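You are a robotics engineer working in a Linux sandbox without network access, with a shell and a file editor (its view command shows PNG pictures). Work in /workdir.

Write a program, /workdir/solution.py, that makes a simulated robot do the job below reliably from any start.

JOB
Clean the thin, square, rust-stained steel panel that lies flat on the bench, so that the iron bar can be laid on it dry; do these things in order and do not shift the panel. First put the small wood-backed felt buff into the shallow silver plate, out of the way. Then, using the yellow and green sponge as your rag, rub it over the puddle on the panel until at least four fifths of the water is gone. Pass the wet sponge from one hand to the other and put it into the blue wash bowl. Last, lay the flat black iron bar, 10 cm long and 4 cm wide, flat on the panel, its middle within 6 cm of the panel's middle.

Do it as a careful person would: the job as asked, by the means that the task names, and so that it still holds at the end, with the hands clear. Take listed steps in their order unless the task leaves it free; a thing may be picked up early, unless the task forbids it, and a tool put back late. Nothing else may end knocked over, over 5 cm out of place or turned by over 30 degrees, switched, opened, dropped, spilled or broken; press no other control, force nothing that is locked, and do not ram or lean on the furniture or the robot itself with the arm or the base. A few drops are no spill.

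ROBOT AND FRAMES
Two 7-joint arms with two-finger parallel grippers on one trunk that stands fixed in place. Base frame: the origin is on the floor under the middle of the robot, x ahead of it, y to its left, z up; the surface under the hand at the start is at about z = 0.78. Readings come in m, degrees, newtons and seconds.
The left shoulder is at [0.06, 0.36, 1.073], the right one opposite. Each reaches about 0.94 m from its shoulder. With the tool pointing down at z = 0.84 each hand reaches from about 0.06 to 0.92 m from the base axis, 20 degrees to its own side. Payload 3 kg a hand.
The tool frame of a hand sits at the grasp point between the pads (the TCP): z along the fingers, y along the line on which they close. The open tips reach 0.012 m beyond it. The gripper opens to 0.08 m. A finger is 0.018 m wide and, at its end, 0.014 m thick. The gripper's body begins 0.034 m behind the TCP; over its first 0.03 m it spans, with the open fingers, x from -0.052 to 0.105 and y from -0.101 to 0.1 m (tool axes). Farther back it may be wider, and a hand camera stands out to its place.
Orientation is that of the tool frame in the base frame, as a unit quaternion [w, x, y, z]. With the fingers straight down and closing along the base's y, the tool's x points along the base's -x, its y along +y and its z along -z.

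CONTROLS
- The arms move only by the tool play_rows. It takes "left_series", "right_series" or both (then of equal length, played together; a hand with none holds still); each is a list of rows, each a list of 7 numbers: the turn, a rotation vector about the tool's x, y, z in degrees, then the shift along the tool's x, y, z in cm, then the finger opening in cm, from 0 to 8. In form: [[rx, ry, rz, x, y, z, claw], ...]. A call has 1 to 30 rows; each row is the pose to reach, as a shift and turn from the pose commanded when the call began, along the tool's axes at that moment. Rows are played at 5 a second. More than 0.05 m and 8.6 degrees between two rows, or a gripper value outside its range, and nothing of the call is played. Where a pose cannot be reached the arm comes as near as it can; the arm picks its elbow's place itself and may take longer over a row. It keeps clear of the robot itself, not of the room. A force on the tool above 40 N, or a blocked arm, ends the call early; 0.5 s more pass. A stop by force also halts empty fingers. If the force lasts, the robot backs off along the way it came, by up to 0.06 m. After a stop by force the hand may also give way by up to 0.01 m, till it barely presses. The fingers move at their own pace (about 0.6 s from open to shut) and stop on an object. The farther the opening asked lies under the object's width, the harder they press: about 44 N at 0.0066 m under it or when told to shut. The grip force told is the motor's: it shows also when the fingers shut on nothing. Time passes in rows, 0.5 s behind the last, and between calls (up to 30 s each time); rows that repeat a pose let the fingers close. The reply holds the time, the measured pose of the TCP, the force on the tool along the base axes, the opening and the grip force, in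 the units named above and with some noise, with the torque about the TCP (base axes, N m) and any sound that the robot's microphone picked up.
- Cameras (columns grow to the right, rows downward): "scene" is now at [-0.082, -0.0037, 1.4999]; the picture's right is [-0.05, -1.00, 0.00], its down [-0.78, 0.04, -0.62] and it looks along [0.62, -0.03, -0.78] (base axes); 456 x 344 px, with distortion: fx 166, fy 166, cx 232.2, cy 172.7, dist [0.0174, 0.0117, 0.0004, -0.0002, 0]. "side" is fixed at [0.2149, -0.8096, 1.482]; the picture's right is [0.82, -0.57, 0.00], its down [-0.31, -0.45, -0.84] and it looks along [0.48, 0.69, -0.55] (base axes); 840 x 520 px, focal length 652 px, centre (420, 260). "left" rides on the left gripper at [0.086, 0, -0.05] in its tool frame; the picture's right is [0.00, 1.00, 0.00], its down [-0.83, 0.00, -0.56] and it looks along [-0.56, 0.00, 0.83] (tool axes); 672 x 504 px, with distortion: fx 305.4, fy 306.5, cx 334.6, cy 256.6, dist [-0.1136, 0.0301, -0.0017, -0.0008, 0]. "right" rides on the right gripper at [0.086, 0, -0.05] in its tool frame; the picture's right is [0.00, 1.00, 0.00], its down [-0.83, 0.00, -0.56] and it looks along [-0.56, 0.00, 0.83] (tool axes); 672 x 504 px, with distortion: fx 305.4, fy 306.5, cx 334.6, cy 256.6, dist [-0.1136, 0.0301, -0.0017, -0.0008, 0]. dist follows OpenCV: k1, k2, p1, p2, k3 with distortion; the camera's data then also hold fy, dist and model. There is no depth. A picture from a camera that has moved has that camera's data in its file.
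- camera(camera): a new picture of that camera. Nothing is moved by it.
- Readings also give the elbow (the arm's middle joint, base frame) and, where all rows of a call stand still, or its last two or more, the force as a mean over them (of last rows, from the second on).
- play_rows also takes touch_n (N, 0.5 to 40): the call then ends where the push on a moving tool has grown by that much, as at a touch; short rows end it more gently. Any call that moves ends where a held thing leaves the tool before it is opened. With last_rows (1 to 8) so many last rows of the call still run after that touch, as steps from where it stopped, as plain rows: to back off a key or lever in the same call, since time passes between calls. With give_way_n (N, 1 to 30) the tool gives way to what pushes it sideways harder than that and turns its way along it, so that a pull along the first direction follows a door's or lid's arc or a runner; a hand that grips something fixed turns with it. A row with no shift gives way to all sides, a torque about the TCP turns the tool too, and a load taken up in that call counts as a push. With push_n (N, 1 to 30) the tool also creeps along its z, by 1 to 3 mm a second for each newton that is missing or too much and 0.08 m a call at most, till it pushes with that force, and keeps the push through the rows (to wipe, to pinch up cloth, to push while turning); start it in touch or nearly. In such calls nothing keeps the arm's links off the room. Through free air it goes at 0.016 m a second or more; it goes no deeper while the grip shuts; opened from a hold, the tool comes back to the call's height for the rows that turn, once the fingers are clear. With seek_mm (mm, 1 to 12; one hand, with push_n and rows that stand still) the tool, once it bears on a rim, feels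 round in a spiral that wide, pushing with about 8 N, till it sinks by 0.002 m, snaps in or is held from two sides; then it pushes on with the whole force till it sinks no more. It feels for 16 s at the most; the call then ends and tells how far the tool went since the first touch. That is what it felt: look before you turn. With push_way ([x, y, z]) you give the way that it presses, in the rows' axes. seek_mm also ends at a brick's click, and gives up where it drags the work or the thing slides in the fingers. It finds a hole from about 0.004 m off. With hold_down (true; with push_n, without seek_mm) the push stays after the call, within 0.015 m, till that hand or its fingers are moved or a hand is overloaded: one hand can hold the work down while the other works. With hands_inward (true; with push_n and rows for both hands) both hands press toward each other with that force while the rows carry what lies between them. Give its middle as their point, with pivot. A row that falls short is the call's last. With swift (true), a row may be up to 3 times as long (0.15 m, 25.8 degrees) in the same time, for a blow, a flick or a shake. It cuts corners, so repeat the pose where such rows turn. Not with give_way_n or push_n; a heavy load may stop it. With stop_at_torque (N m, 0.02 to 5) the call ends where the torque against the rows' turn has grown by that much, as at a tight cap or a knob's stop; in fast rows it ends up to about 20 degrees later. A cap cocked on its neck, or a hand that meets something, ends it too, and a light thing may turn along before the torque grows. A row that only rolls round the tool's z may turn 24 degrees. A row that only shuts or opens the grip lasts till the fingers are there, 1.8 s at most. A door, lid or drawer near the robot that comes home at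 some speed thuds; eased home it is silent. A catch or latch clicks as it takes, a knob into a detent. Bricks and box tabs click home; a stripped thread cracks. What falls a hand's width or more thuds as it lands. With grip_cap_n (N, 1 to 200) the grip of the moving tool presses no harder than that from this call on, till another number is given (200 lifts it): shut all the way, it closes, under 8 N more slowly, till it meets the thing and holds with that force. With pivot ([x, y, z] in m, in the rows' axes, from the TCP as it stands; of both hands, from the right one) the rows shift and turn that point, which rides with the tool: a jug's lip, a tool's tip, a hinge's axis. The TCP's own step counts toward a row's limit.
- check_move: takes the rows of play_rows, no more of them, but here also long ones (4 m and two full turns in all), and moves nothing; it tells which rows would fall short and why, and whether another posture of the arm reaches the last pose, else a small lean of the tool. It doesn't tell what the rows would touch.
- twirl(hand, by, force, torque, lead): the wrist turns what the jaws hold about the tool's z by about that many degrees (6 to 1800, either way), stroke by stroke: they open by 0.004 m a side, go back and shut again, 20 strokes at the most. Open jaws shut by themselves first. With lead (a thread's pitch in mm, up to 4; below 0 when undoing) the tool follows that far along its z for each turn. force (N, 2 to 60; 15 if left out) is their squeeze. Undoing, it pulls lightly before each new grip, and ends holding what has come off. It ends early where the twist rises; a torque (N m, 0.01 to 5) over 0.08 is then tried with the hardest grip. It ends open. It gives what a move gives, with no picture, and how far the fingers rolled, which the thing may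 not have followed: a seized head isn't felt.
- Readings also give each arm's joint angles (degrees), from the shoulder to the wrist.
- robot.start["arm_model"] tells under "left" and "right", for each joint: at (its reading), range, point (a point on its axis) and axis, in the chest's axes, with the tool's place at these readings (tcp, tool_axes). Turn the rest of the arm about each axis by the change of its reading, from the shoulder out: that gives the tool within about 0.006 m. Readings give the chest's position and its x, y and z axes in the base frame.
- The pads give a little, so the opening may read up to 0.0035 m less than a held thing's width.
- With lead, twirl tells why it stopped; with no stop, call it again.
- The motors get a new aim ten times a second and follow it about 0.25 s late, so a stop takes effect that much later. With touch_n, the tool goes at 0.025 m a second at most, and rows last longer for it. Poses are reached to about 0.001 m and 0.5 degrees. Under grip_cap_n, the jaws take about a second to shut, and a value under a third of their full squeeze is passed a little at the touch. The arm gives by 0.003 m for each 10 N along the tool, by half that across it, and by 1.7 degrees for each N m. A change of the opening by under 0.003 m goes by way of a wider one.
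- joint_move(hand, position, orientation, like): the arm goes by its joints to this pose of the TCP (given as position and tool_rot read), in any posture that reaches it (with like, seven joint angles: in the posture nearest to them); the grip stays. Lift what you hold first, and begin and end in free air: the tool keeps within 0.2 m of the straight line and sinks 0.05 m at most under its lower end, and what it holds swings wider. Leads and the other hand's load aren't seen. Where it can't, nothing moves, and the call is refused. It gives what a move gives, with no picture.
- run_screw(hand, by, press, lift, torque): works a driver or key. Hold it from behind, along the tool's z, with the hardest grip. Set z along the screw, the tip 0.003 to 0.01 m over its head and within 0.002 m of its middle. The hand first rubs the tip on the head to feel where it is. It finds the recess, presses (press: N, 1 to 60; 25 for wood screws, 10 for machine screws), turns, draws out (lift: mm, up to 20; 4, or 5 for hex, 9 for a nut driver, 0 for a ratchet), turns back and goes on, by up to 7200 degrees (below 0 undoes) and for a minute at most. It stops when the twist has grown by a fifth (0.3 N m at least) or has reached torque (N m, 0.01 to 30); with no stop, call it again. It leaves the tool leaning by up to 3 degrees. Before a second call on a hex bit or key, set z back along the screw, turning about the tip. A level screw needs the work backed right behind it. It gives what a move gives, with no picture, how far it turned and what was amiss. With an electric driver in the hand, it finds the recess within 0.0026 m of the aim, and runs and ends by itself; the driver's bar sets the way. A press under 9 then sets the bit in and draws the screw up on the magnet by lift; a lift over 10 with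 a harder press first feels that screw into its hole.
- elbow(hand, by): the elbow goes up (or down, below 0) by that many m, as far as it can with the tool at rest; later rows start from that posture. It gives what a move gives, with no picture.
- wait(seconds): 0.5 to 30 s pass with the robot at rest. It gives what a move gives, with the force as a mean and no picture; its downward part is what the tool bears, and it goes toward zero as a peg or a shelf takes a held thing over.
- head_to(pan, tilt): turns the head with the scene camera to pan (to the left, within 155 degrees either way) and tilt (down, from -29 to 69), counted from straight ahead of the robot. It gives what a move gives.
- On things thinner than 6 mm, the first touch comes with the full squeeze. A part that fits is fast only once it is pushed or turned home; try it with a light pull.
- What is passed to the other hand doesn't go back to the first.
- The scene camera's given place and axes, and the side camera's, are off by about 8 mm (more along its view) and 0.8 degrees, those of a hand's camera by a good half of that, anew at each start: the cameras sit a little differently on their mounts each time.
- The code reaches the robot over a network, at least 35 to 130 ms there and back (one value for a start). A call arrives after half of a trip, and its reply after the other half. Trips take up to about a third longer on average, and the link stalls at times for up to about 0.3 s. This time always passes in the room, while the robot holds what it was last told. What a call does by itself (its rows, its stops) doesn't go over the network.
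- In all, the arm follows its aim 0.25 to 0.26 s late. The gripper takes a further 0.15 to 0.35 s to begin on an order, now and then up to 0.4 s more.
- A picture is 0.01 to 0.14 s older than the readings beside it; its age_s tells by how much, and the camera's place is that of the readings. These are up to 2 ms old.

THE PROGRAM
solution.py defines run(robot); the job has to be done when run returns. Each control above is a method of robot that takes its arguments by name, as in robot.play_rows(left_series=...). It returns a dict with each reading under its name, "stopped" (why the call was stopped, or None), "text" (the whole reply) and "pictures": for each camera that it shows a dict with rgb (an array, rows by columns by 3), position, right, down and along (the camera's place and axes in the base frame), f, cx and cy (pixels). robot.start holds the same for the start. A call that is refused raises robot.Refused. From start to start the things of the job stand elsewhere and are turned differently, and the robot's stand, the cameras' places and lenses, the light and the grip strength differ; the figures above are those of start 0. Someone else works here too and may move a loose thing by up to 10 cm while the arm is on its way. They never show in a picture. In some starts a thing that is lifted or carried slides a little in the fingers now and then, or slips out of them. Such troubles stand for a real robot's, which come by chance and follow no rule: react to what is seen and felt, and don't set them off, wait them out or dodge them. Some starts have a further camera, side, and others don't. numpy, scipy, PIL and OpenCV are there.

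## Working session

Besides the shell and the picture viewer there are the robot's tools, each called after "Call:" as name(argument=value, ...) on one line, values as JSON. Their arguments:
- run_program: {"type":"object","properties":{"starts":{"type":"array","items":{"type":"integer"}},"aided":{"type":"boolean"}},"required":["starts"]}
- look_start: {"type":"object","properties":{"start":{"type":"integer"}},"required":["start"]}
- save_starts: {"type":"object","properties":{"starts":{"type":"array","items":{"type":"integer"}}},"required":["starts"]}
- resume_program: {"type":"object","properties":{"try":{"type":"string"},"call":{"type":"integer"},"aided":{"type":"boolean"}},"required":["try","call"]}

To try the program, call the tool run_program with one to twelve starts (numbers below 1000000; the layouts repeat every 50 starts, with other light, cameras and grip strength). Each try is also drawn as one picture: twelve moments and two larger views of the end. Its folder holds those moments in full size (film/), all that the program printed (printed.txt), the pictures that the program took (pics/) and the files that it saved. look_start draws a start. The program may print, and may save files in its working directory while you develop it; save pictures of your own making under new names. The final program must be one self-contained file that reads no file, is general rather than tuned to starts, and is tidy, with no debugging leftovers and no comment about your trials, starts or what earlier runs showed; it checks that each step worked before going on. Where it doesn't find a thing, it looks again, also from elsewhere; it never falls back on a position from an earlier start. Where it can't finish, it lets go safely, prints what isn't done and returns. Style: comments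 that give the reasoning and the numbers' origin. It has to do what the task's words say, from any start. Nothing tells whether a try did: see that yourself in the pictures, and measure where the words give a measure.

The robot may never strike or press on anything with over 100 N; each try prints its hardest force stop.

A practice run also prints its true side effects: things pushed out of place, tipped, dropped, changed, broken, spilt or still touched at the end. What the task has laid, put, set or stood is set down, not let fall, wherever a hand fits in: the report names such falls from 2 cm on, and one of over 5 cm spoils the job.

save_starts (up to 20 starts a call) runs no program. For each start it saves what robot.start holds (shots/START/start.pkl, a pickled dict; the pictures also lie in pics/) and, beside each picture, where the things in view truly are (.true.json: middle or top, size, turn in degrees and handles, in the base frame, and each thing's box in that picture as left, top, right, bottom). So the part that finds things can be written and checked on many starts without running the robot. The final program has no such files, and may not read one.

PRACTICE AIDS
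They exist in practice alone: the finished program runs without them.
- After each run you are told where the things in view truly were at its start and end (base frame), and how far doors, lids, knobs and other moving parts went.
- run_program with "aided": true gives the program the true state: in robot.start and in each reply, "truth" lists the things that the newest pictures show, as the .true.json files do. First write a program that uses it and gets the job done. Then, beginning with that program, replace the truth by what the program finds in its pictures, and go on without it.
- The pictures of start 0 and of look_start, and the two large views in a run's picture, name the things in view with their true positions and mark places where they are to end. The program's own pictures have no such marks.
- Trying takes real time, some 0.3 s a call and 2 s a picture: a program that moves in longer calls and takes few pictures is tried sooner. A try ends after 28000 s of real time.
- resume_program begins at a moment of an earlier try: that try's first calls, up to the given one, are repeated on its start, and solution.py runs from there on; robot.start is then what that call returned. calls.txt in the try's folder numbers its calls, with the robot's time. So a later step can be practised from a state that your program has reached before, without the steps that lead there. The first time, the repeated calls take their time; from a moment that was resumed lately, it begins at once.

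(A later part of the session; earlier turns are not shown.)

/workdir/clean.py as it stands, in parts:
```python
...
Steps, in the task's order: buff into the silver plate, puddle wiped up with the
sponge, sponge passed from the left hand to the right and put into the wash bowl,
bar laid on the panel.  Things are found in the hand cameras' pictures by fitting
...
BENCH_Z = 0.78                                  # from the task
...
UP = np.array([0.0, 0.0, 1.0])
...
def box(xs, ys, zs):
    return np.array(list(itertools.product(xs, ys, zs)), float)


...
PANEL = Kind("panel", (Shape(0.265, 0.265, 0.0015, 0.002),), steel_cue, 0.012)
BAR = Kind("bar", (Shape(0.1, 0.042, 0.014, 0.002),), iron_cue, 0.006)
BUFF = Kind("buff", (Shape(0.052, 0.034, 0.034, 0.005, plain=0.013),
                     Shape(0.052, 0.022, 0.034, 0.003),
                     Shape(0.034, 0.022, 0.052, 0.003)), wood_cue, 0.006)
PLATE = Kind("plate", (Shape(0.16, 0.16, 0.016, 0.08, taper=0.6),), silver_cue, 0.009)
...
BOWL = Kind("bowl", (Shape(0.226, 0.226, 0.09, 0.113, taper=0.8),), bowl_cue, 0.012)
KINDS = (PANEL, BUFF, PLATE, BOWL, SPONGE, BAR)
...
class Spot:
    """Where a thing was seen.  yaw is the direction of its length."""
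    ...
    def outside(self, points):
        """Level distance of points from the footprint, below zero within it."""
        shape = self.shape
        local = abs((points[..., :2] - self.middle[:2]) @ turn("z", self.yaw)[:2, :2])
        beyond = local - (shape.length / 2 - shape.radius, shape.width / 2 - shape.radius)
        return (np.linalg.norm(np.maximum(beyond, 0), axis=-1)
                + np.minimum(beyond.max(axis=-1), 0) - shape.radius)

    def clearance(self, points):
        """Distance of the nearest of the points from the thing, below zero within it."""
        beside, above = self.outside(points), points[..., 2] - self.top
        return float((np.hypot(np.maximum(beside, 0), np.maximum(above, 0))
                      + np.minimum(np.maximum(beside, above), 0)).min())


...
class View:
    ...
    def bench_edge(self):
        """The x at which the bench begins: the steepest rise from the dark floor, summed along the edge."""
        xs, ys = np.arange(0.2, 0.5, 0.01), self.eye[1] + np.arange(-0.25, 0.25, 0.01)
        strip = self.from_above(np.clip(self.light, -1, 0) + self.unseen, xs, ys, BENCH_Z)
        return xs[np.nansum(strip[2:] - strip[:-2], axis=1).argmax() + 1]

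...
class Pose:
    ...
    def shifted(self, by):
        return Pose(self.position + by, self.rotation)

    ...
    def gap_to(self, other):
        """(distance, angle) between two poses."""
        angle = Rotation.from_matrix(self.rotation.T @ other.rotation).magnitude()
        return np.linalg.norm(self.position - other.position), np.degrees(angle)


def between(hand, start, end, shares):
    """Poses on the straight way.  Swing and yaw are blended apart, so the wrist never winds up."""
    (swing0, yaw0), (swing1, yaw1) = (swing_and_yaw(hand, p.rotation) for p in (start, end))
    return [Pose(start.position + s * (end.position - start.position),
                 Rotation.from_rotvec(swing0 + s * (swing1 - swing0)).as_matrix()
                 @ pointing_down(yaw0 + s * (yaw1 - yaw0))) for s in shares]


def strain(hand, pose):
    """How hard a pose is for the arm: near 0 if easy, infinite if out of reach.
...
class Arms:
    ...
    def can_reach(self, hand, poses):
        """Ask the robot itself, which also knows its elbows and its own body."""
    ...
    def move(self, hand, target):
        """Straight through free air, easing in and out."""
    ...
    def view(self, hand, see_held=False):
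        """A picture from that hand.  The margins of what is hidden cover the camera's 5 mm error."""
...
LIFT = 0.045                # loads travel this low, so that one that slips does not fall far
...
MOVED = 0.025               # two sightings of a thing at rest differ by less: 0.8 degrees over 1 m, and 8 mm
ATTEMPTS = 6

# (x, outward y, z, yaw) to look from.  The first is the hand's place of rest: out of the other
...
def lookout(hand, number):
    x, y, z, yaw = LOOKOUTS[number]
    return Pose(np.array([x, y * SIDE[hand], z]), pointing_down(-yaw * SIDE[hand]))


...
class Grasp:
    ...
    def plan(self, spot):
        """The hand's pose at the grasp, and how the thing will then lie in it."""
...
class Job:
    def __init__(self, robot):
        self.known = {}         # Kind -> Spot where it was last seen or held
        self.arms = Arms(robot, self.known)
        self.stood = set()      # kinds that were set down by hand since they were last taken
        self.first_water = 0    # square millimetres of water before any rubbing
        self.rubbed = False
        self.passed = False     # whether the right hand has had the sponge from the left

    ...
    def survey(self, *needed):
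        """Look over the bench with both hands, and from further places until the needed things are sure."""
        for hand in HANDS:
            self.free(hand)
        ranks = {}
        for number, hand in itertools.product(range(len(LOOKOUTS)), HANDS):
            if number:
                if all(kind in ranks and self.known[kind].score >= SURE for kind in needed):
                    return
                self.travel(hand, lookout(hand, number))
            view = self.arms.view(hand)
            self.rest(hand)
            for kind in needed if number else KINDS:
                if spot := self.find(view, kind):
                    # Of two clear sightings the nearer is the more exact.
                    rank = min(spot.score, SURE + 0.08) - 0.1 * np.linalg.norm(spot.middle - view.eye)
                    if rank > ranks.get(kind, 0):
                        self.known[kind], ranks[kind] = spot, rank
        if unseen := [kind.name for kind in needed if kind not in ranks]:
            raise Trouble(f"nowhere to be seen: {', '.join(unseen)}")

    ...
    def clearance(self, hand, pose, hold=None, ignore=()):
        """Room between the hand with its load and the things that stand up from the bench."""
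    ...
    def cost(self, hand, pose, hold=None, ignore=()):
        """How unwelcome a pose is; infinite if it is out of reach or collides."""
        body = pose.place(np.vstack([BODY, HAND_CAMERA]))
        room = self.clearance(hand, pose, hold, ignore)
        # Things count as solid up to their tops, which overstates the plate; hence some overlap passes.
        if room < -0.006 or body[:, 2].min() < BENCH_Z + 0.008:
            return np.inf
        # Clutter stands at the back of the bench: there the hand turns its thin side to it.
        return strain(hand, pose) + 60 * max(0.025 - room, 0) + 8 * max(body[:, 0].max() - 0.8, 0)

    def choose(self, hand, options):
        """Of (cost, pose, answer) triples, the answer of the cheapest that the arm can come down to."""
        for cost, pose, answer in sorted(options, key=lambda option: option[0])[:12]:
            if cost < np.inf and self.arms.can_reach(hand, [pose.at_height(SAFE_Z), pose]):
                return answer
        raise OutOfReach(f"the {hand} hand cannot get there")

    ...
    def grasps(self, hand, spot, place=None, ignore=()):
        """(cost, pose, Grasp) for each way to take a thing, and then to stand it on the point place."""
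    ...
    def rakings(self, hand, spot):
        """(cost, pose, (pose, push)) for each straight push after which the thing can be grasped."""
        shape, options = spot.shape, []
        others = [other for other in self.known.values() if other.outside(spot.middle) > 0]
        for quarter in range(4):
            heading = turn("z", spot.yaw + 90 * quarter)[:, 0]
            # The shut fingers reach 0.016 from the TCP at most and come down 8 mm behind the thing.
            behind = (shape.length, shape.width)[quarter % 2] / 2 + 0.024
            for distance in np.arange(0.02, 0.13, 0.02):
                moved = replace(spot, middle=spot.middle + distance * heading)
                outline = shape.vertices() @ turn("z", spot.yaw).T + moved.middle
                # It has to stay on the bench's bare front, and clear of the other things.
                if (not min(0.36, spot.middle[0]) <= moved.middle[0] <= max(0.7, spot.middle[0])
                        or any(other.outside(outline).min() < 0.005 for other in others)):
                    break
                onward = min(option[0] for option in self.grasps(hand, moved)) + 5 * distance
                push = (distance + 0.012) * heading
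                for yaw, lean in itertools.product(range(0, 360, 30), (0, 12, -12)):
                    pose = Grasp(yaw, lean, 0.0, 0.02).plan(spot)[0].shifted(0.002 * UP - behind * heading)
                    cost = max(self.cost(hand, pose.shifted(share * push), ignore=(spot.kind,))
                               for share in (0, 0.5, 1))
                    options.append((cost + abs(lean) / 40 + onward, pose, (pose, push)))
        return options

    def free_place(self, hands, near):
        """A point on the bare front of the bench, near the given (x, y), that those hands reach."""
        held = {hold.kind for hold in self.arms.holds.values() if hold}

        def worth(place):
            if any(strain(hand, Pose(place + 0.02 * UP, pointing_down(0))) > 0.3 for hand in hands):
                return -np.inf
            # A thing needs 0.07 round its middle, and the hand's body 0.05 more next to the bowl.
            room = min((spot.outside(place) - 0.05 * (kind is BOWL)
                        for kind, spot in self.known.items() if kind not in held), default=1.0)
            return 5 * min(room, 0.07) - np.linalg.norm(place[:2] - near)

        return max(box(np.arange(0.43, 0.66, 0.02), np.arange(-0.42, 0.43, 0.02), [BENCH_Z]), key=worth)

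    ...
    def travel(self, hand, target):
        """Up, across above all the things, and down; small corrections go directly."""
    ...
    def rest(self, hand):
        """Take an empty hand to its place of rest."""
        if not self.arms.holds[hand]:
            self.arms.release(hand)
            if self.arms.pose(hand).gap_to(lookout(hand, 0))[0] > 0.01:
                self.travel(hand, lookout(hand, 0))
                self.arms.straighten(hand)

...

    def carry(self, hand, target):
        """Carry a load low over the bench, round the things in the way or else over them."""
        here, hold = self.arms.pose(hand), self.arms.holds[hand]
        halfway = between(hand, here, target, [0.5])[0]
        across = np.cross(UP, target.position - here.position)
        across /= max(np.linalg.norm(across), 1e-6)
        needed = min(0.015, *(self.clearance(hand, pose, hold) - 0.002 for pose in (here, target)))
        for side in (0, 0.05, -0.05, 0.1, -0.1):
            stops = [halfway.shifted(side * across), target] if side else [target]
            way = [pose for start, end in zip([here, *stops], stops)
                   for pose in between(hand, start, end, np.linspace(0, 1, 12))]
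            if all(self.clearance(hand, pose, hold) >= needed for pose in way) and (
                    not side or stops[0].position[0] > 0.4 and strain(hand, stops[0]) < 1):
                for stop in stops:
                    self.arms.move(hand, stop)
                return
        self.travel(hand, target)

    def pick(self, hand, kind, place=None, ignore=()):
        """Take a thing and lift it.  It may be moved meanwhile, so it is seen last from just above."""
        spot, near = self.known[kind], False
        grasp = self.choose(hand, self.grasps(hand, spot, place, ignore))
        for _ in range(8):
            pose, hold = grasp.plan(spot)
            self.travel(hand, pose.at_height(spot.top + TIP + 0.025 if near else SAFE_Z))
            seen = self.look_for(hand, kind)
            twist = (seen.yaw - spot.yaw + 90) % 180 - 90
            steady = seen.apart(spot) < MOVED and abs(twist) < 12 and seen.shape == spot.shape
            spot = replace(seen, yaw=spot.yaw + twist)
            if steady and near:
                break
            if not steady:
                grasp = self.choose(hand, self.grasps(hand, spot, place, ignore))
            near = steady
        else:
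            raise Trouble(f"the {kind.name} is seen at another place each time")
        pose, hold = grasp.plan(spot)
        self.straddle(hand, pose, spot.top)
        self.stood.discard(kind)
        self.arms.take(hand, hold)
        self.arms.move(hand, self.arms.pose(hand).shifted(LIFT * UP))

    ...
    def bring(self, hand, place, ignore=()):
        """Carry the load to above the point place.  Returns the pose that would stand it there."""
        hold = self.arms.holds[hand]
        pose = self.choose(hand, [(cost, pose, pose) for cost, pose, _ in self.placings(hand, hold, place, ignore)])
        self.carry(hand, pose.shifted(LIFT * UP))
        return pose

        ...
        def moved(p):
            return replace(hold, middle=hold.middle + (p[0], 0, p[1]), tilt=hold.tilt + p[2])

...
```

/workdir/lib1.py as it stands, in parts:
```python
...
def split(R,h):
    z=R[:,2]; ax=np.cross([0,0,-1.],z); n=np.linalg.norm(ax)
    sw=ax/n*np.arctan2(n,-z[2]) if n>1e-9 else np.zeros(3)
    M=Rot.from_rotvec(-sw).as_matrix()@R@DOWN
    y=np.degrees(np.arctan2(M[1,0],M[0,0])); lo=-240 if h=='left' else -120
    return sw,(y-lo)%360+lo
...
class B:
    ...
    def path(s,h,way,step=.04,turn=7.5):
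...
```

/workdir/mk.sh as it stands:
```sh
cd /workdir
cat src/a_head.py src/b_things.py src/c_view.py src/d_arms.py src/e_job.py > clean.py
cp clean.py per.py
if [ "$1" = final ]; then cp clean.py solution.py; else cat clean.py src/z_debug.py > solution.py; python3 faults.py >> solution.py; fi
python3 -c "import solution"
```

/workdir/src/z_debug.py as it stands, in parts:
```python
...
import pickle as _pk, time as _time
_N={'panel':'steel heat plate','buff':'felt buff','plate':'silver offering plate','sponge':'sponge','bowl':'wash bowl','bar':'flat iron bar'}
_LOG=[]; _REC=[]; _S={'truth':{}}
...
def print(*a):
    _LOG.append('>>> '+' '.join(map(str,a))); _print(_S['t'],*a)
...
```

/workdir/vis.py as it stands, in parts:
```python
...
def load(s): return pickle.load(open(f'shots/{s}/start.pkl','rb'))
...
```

```bash
cd /workdir && python3 - <<'E'
p='src/e_job.py'; s=open(p).read()
def cut(a,b,new):
    global s
    i=s.index(a); j=s.index(b,i); s=s[:i]+new+s[j:]
def rep(a,b):
    global s
    assert s.count(a)==1,a
    s=s.replace(a,b)
cut('    def carry(','    def pick(','''    def carry(self, hand, target):
        """Carry a load low over the bench: straight, or round a corner, or else over what is in the way."""
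        here, hold = self.arms.pose(hand), self.arms.holds[hand]
        needed = min(0.015, *(self.clearance(hand, pose, hold) - 0.002 for pose in (here, target)))
        corners = [Pose(np.r_[x, pose.position[1:]], rotation)
                   for pose in between(hand, here, target, (0.25, 0.5, 0.75))
                   for x in self.edge + np.arange(*BARE, 0.03) for rotation in (pose.rotation, here.rotation)]
        corners.sort(key=lambda corner: here.gap_to(corner)[0] + corner.gap_to(target)[0])
        for stops in [[target]] + [[corner, target] for corner in corners if strain(hand, corner) < 0.6]:
            way = (pose for start, end in zip([here, *stops], stops)
                   for pose in between(hand, start, end, np.linspace(0, 1, 12)))
            if all(self.clearance(hand, pose, hold) >= needed for pose in way) and self.arms.can_reach(hand, stops):
                for stop in stops:
                    self.arms.move(hand, stop)
                return
        self.travel(hand, target)

''')
rep('''ATTEMPTS = 6
''','''BARE = (0.05, 0.38)         # behind the bench's edge: from where a thing lies safely to where clutter is near
ATTEMPTS = 6
''')
rep('''        self.stood = set() ''','''        self.edge = None        # x of the bench's front edge
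        self.stood = set() ''')
rep('''            self.rest(hand)
            for kind in needed if number else KINDS:''','''            self.rest(hand)
            if not number:
                self.edge = view.bench_edge()
            for kind in needed if number else KINDS:''')
rep('''        # Clutter stands at the back of the bench: there the hand turns its thin side to it.
        return strain(hand, pose) + 60 * max(0.025 - room, 0) + 8 * max(body[:, 0].max() - 0.8, 0)''',
'''        # Clutter stands from 0.47 behind the bench's edge on: there the hand turns its thin side to it.
        return strain(hand, pose) + 60 * max(0.025 - room, 0) + 8 * max(body[:, 0].max() - self.edge - 0.47, 0)''')
rep('''        others = [other for other in self.known.values() if other.outside(spot.middle) > 0]
''','''        others = [other for other in self.known.values() if other.outside(spot.middle) > 0]
        nearest, farthest = min(self.edge + BARE[0], spot.middle[0]), max(self.edge + BARE[1], spot.middle[0])
''')
rep("if (not min(0.36, spot.middle[0]) <= moved.middle[0] <= max(0.7, spot.middle[0])","if (not nearest <= moved.middle[0] <= farthest")
rep('''        return max(box(np.arange(0.43, 0.66, 0.02), np.arange(-0.42, 0.43, 0.02), [BENCH_Z]), key=worth)''',
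'''        xs = self.edge + np.arange(BARE[0] + 0.04, BARE[1] - 0.04, 0.02)
        return max(box(xs, np.arange(-0.42, 0.43, 0.02), [BENCH_Z]), key=worth)''')
open(p,'w').write(s)
E
sh mk.sh; cat > /tmp/t2.py <<'E'
import sys,glob,json,time; sys.path.insert(0,'/workdir')
from clean import *
N={PANEL:'steel heat plate',BUFF:'felt buff',PLATE:'silver offering plate',BOWL:'wash bowl',BAR:'flat iron bar'}
class R: start={}
for d in sorted(glob.glob('/workdir/shots/*'),key=lambda s:int(s.split('/')[-1])):
    T={}
    for f in glob.glob(d+'/**/*.true.json',recursive=True):
        j=json.load(open(f)); j=j if isinstance(j,list) else j.get('things',j)
        for t in j: T[t['name']]=t
    j=Job(R()); A=j.arms; P={'p':lookout('right',0)}; moves=[]
    A.pose=lambda h:P['p']; A.can_reach=lambda h,p:True
    def mv(h,p): P['p']=p; moves.append(p.position.round(2).tolist())
    A.move=mv
    for k,n in N.items():
        if k is not BUFF: j.known[k]=Spot(k,k.shapes[0],np.array(T[n]['centre']),T[n].get('yaw',0)+90)
    j.edge=.33+round((j.known[PANEL].middle[0]-.62)/.05)*.05; tag=''
    try: g=j.choose('right',j.grasps('right',j.known[BAR],j.known[PANEL].middle))
    except OutOfReach:
        pose,push=j.choose('right',j.rakings('right',j.known[BAR])); b=j.known[BAR]; tag=f'rake{push[:2].round(2)}'
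        j.known[BAR]=replace(b,middle=b.middle+push*(1-.012/np.linalg.norm(push)))
        g=j.choose('right',j.grasps('right',j.known[BAR],j.known[PANEL].middle))
    pose,hold=g.plan(j.known[BAR]); P['p']=pose.shifted(LIFT*UP); A.holds['right']=hold
    t=time.time(); j.bring('right',j.known[PANEL].middle); print(d.split('/')[-1],tag,pose.position[:2].round(2),moves,round(time.time()-t,1))
E
python3 /tmp/t2.py
```

```text
0  [ 0.36 -0.04] [[0.62, 0.0, 0.84]] 0.1
1 rake[-0.02 -0.09] [ 0.42 -0.54] [[0.38, -0.4, 0.84], [0.62, 0.0, 0.84]] 0.2
2  [ 0.4  -0.28] [[0.62, -0.05, 0.84]] 0.1
3  [ 0.36 -0.09] [[0.62, -0.05, 0.84]] 0.1
4  [ 0.4  -0.26] [[0.62, -0.05, 0.84]] 0.1
5  [ 0.34 -0.33] [[0.57, 0.0, 0.84]] 0.1
6  [ 0.4  -0.44] [[0.44, -0.34, 0.84], [0.62, -0.05, 0.84]] 0.1
7  [ 0.55 -0.12] [[0.62, 0.06, 0.84]] 0.1
8 rake[-0.05 -0.08] [ 0.39 -0.36] [[0.39, -0.36, 0.93], [0.62, 0.0, 0.93], [0.62, 0.0, 0.84]] 0.2
9  [ 0.56 -0.24] [[0.67, -0.05, 0.84]] 0.1
10  [ 0.5 -0.2] [[0.62, 0.0, 0.84]] 0.1
11  [0.4 0. ] [[0.62, 0.0, 0.84]] 0.1
12  [ 0.37 -0.28] [[0.36, -0.21, 0.84], [0.57, 0.0, 0.84]] 0.1
13 rake[-0.03  0.09] [ 0.46 -0.22] [[0.62, -0.05, 0.84]] 0.1
14  [ 0.44 -0.22] [[0.63, -0.0, 0.84]] 0.1
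15  [ 0.4  -0.28] [[0.5, -0.11, 0.84], [0.61, 0.06, 0.84]] 0.1
16  [ 0.65 -0.25] [[0.62, -0.05, 0.84]] 0.1
17  [ 0.44 -0.41] [[0.38, -0.23, 0.84], [0.6, -0.05, 0.84]] 0.3
18  [ 0.45 -0.4 ] [[0.52, -0.2, 0.84], [0.67, 0.0, 0.84]] 0.2
19  [ 0.44 -0.17] [[0.62, 0.0, 0.84]] 0.1
```

```bash
cd /workdir && python3 - <<'E'
p='src/e_job.py'; s=open(p).read()
def rep(a,b):
    global s
    assert s.count(a)==1,a
    s=s.replace(a,b)
rep('''        needed = min(0.015, *(self.clearance(hand, pose, hold) - 0.002 for pose in (here, target)))
''','''        at_ends = min(self.clearance(hand, pose, hold) for pose in (here, target)) - 0.002
''')
rep('''        for stops in [[target]] + [[corner, target] for corner in corners if strain(hand, corner) < 0.6]:
''','''        routes = [[target]] + [[corner, target] for corner in corners if strain(hand, corner) < 0.6]
        # A roomy way is preferred, but a tight one still beats a high one.
        for room, stops in itertools.product((min(0.015, at_ends), min(0.005, at_ends)), routes):
''')
rep("self.clearance(hand, pose, hold) >= needed for","self.clearance(hand, pose, hold) >= room for")
open(p,'w').write(s)
E
sh mk.sh; python3 /tmp/t2.py | grep -c "0.93"; python3 /tmp/t2.py | grep "^8 "
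```

```text
0
8 rake[-0.05 -0.08] [ 0.39 -0.36] [[0.38, -0.18, 0.84], [0.62, 0.0, 0.84]] 0.5
```

Call:
run_program(starts=[108,101,112,117,55,68], aided=true)

```text
start 108: the program ran to its end; ended at 252 s after 110 calls; force stops 0; side effects: none; picture: runs/010_start108/film.png
truly, at the start (base frame, m): felt buff middle [0.7, -0.07, 0.798], turned -90.0 degrees; silver offering plate middle [0.724, 0.308, 0.788], turned 85.0 degrees; sponge middle [0.493, 0.285, 0.796]; wash bowl middle [0.628, -0.315, 0.825], turned 108.0 degrees; flat iron bar middle [0.429, -0.296, 0.787], turned -31.0 degrees; steel heat plate middle [0.62, 0.0, 0.781], turned -90.0 degrees
truly, at the end (base frame, m): felt buff middle [0.72, 0.307, 0.802], turned -45.0 degrees; silver offering plate middle [0.724, 0.308, 0.788], turned 85.0 degrees; sponge middle [0.625, -0.316, 0.811]; wash bowl middle [0.628, -0.315, 0.825], turned 108.0 degrees; flat iron bar middle [0.609, -0.009, 0.788], turned -30.0 degrees; steel heat plate middle [0.62, 0.0, 0.781], turned -90.0 degrees
truly, parts that move: middle left upper drawer slides from 0 (shut) to 340 (open) mm: 0 at the start, 0 to 0 on the way, 0 at the end; middle left lower drawer slides from 0 (shut) to 340 (open) mm: 0 at the start, 0 to 0 on the way, 0 at the end; far left upper drawer slides from 0 (shut) to 340 (open) mm: 0 at the start, 0 to 0 on the way, 0 at the end; far left lower drawer slides from 0 (shut) to 340 (open) mm: 0 at the start, 0 to 0 on the way, 0 at the end; scale tare button slides from 0 (shut) to 2 (open) mm: -0 at the start, -0 to -0 on the way, -0 at the end; middle right upper drawer slides from 0 (shut) to 340 (open) mm: 0 at the start, 0 to 0 on the way, 0 at the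 end
41.5 done: put the buff into the plate
78.4 water on the panel: 23.2 of 23.2 cm2
109.8 water on the panel: 0.0 of 23.2 cm2
109.8 done: wipe up the puddle
141.0 done: pass the sponge to the other hand
158.0 done: put the sponge into the bowl
247.1 done: lay the bar on the panel
247.1 done: see that buff and sponge are still in place

start 101: the program ran to its end; ended at 207 s after 97 calls; force stops 0; side effects: none; picture: runs/010_start101/film.png
truly, at the start (base frame, m): felt buff middle [0.7, -0.07, 0.798], turned -90.0 degrees; silver offering plate middle [0.612, 0.275, 0.788], turned -97.0 degrees; sponge middle [0.452, 0.301, 0.796]; wash bowl middle [0.645, -0.412, 0.825], turned 15.0 degrees; flat iron bar middle [0.444, -0.458, 0.787], turned -15.0 degrees; steel heat plate middle [0.62, 0.0, 0.781], turned -90.0 degrees
truly, at the end (base frame, m): felt buff middle [0.608, 0.278, 0.802], turned -45.0 degrees; silver offering plate middle [0.612, 0.275, 0.788], turned -97.0 degrees; sponge middle [0.641, -0.414, 0.812]; wash bowl middle [0.645, -0.412, 0.825], turned 15.0 degrees; flat iron bar middle [0.618, 0.002, 0.788], turned 105.0 degrees; steel heat plate middle [0.62, 0.0, 0.781], turned -90.0 degrees
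truly, parts that move: middle left upper drawer slides from 0 (shut) to 340 (open) mm: 0 at the start, 0 to 0 on the way, 0 at the end; middle left lower drawer slides from 0 (shut) to 340 (open) mm: 0 at the start, 0 to 0 on the way, 0 at the end; far left upper drawer slides from 0 (shut) to 340 (open) mm: 0 at the start, 0 to 0 on the way, 0 at the end; scale tare button slides from 0 (shut) to 2 (open) mm: -0 at the start, -0 to -0 on the way, -0 at the end; far left lower drawer slides from 0 (shut) to 340 (open) mm: 0 at the start, 0 to 0 on the way, 0 at the end; middle right upper drawer slides from 0 (shut) to 340 (open) mm: 0 at the start, 0 to 0 on the way, 0 at the end; middle right lower drawer slides from 0 (shut) to 340 (open) mm: 0 at the start, 0 to 0 on the way, 0 at the end
40.8 done: put the buff into the plate
76.9 water on the panel: 26.4 of 26.4 cm2
107.4 water on the panel: 0.0 of 26.4 cm2
107.4 done: wipe up the puddle
137.2 done: pass the sponge to the other hand
153.5 done: put the sponge into the bowl
203.8 done: lay the bar on the panel
203.8 done: see that buff and sponge are still in place

start 112: the program ran to its end; ended at 209 s after 97 calls; force stops 0; side effects: none; picture: runs/010_start112/film.png
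truly, at the start (base frame, m): felt buff middle [0.65, -0.07, 0.798], turned -90.0 degrees; silver offering plate middle [0.605, 0.389, 0.788], turned -83.0 degrees; sponge middle [0.374, 0.227, 0.796]; wash bowl middle [0.583, -0.345, 0.825], turned -81.0 degrees; flat iron bar middle [0.374, -0.279, 0.787], turned -75.0 degrees; steel heat plate middle [0.57, 0.0, 0.781], turned -90.0 degrees; silver crown middle [0.901, -0.395, 0.875], turned -87.0 degrees; tracing punch middle [0.916, -0.315, 0.851], turned -67.0 degrees; finished hollow crown middle [0.88, 0.41, 0.841], turned -90.0 degrees
truly, at the end (base frame, m): felt buff middle [0.602, 0.39, 0.802], turned -30.0 degrees; silver offering plate middle [0.605, 0.389, 0.788], turned -83.0 degrees; sponge middle [0.581, -0.344, 0.811]; wash bowl middle [0.583, -0.345, 0.825], turned -81.0 degrees; flat iron bar middle [0.562, -0.003, 0.788], turned -60.0 degrees; steel heat plate middle [0.57, 0.0, 0.781], turned -90.0 degrees
truly, parts that move: middle left upper drawer slides from 0 (shut) to 340 (open) mm: 0 at the start, 0 to 0 on the way, 0 at the end; middle left lower drawer slides from 0 (shut) to 340 (open) mm: 0 at the start, 0 to 0 on the way, 0 at the end; scale tare button slides from 0 (shut) to 2 (open) mm: -0 at the start, -0 to -0 on the way, -0 at the end; far left upper drawer slides from 0 (shut) to 340 (open) mm: 0 at the start, 0 to 0 on the way, 0 at the end; far left lower drawer slides from 0 (shut) to 340 (open) mm: 0 at the start, 0 to 0 on the way, 0 at the end
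41.6 done: put the buff into the plate
79.2 water on the panel: 22.3 of 22.3 cm2
109.0 water on the panel: 0.0 of 22.3 cm2
109.0 done: wipe up the puddle
137.2 done: pass the sponge to the other hand
154.1 done: put the sponge into the bowl
203.1 done: lay the bar on the panel
203.1 done: see that buff and sponge are still in place

start 117: the program ran to its end; ended at 214 s after 99 calls; force stops 0; side effects: none; picture: runs/010_start117/film.png
truly, at the start (base frame, m): felt buff middle [0.532, 0.035, 0.798], turned 88.0 degrees; silver offering plate middle [0.761, 0.214, 0.788], turned 79.0 degrees; sponge middle [0.498, 0.215, 0.796]; wash bowl middle [0.651, -0.348, 0.825], turned -82.0 degrees; flat iron bar middle [0.444, -0.396, 0.787], turned 147.0 degrees; steel heat plate middle [0.609, -0.038, 0.781], turned 88.0 degrees
truly, at the end (base frame, m): felt buff middle [0.757, 0.214, 0.802], turned -180.0 degrees; silver offering plate middle [0.761, 0.214, 0.788], turned 78.0 degrees; sponge middle [0.651, -0.352, 0.811]; wash bowl middle [0.651, -0.348, 0.825], turned -82.0 degrees; flat iron bar middle [0.607, -0.038, 0.788], turned 150.0 degrees; steel heat plate middle [0.609, -0.038, 0.781], turned 88.0 degrees
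truly, parts that move: middle left upper drawer slides from 0 (shut) to 340 (open) mm: 0 at the start, 0 to 0 on the way, 0 at the end; middle left lower drawer slides from 0 (shut) to 340 (open) mm: 0 at the start, 0 to 0 on the way, 0 at the end; far left upper drawer slides from 0 (shut) to 340 (open) mm: 0 at the start, 0 to 0 on the way, 0 at the end; far left lower drawer slides from 0 (shut) to 340 (open) mm: 0 at the start, 0 to 0 on the way, 0 at the end; scale tare button slides from 0 (shut) to 2 (open) mm: -0 at the start, -0 to -0 on the way, -0 at the end; middle right upper drawer slides from 0 (shut) to 340 (open) mm: 0 at the start, 0 to 0 on the way, 0 at the end
40.1 done: put the buff into the plate
75.6 water on the panel: 24.0 of 24.0 cm2
106.7 water on the panel: 0.0 of 24.0 cm2
106.7 done: wipe up the puddle
138.6 done: pass the sponge to the other hand
155.7 done: put the sponge into the bowl
205.6 done: lay the bar on the panel
205.6 done: see that buff and sponge are still in place

start 55: the program ran to its end; ended at 219 s after 99 calls; force stops 0; side effects: none; picture: runs/010_start55/film.png
truly, at the start (base frame, m): felt buff middle [0.65, -0.07, 0.798], turned -90.0 degrees; silver offering plate middle [0.53, 0.428, 0.788], turned 121.0 degrees; sponge middle [0.383, 0.227, 0.796]; wash bowl middle [0.551, -0.451, 0.825], turned 24.0 degrees; flat iron bar middle [0.344, -0.334, 0.787], turned 20.0 degrees; steel heat plate middle [0.57, 0.0, 0.781], turned -90.0 degrees; silver crown middle [0.901, -0.395, 0.875], turned -87.0 degrees; tracing punch middle [0.916, -0.315, 0.851], turned -67.0 degrees; finished hollow crown middle [0.88, 0.41, 0.841], turned -90.0 degrees; scale tare button middle [0.594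, 0.585, 0.799], slid to -0.0 (shut 0.0, open 0.002); doming punch middle [0.8, -0.517, 0.785], turned -69.0 degrees
truly, at the end (base frame, m): felt buff middle [0.527, 0.423, 0.802], turned -30.0 degrees; silver offering plate middle [0.53, 0.428, 0.788], turned 121.0 degrees; sponge middle [0.553, -0.455, 0.811]; wash bowl middle [0.551, -0.451, 0.825], turned 24.0 degrees; flat iron bar middle [0.567, 0.001, 0.788], turned 120.0 degrees; steel heat plate middle [0.57, 0.0, 0.781], turned -90.0 degrees
truly, parts that move: scale tare button slides from 0 (shut) to 2 (open) mm: -0 at the start, -0 to -0 on the way, -0 at the end; middle left upper drawer slides from 0 (shut) to 340 (open) mm: 0 at the start, 0 to 0 on the way, 0 at the end; middle left lower drawer slides from 0 (shut) to 340 (open) mm: 0 at the start, 0 to 0 on the way, 0 at the end; far left upper drawer slides from 0 (shut) to 340 (open) mm: 0 at the start, 0 to 0 on the way, 0 at the end; far left lower drawer slides from 0 (shut) to 340 (open) mm: 0 at the start, 0 to 0 on the way, 0 at the end; middle right upper drawer slides from 0 (shut) to 340 (open) mm: 0 at the start, 0 to 0 on the way, 0 at the end
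42.5 done: put the buff into the plate
77.8 water on the panel: 26.0 of 26.0 cm2
108.0 water on the panel: 0.0 of 26.0 cm2
108.0 done: wipe up the puddle
140.9 done: pass the sponge to the other hand
159.9 done: put the sponge into the bowl
208.8 done: lay the bar on the panel
208.8 done: see that buff and sponge are still in place

start 68: the program ran to its end; ended at 223 s after 98 calls; force stops 0; side effects: none; picture: runs/010_start68/film.png
truly, at the start (base frame, m): felt buff middle [0.75, -0.07, 0.798], turned -90.0 degrees; silver offering plate middle [0.766, 0.429, 0.788], turned 113.0 degrees; sponge middle [0.457, 0.401, 0.796]; wash bowl middle [0.746, -0.319, 0.825], turned 100.0 degrees; flat iron bar middle [0.454, -0.404, 0.787], turned -7.0 degrees; steel heat plate middle [0.67, 0.0, 0.781], turned -90.0 degrees; silver crown middle [1.001, -0.395, 0.875], turned -87.0 degrees
truly, at the end (base frame, m): felt buff middle [0.761, 0.427, 0.802], turned -90.0 degrees; silver offering plate middle [0.766, 0.429, 0.788], turned 113.0 degrees; sponge middle [0.743, -0.322, 0.811]; wash bowl middle [0.746, -0.319, 0.825], turned 100.0 degrees; flat iron bar middle [0.664, -0.012, 0.788], turned -30.0 degrees; steel heat plate middle [0.67, 0.0, 0.781], turned -90.0 degrees
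truly, parts that move: middle left upper drawer slides from 0 (shut) to 340 (open) mm: 0 at the start, 0 to 0 on the way, 0 at the end; middle left lower drawer slides from 0 (shut) to 340 (open) mm: 0 at the start, 0 to 0 on the way, 0 at the end; scale tare button slides from 0 (shut) to 2 (open) mm: -0 at the start, -0 to -0 on the way, -0 at the end; far left upper drawer slides from 0 (shut) to 340 (open) mm: 0 at the start, 0 to 0 on the way, 0 at the end; far left lower drawer slides from 0 (shut) to 340 (open) mm: 0 at the start, 0 to 0 on the way, 0 at the end; middle right upper drawer slides from 0 (shut) to 340 (open) mm: 0 at the start, 0 to 0 on the way, 0 at the end; middle right lower drawer slides from 0 (shut) to 340 (open) mm: 0 at the start, 0 to 0 on the way, 0 at the end
44.5 done: put the buff into the plate
81.8 water on the panel: 23.5 of 23.5 cm2
114.2 water on the panel: 0.0 of 23.5 cm2
114.2 done: wipe up the puddle
146.4 done: pass the sponge to the other hand
165.3 done: put the sponge into the bowl
218.2 done: lay the bar on the panel
218.2 done: see that buff and sponge are still in place
```

```bash
cd /workdir && sh mk.sh final && cp solution.py final_a.py && python3 - <<'E'
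import ast,re,collections
s=open('solution.py').read(); t=ast.parse(s)
defs=[n.name for n in ast.walk(t) if isinstance(n,(ast.FunctionDef,ast.ClassDef))]
defs+=[x.id for n in t.body if isinstance(n,ast.Assign) for x in n.targets if isinstance(x,ast.Name)]
print('unused:',[d for d in defs if len(re.findall(r'\b'+d+r'\b',s))<2])
print('lines',s.count('\n'),'longest',max(map(len,s.splitlines())))
print(re.findall(r'.*(?:truth|open\(|pickle|[Tt]rial|\bruns?\b|\bstarts?\b \d|debug).*',s))
E
grep -n "^import\|^from" solution.py
```

```text
unused: ['run']
lines 1284 longest 116
['                trial = score(best + move)', '                if trial > value:', '                    best, value = best + move, trial', 'def run(robot):']
11:import itertools
12:from dataclasses import dataclass, replace
14:import cv2
15:import numpy as np
16:from scipy import ndimage
17:from scipy.spatial.transform import Rotation
```

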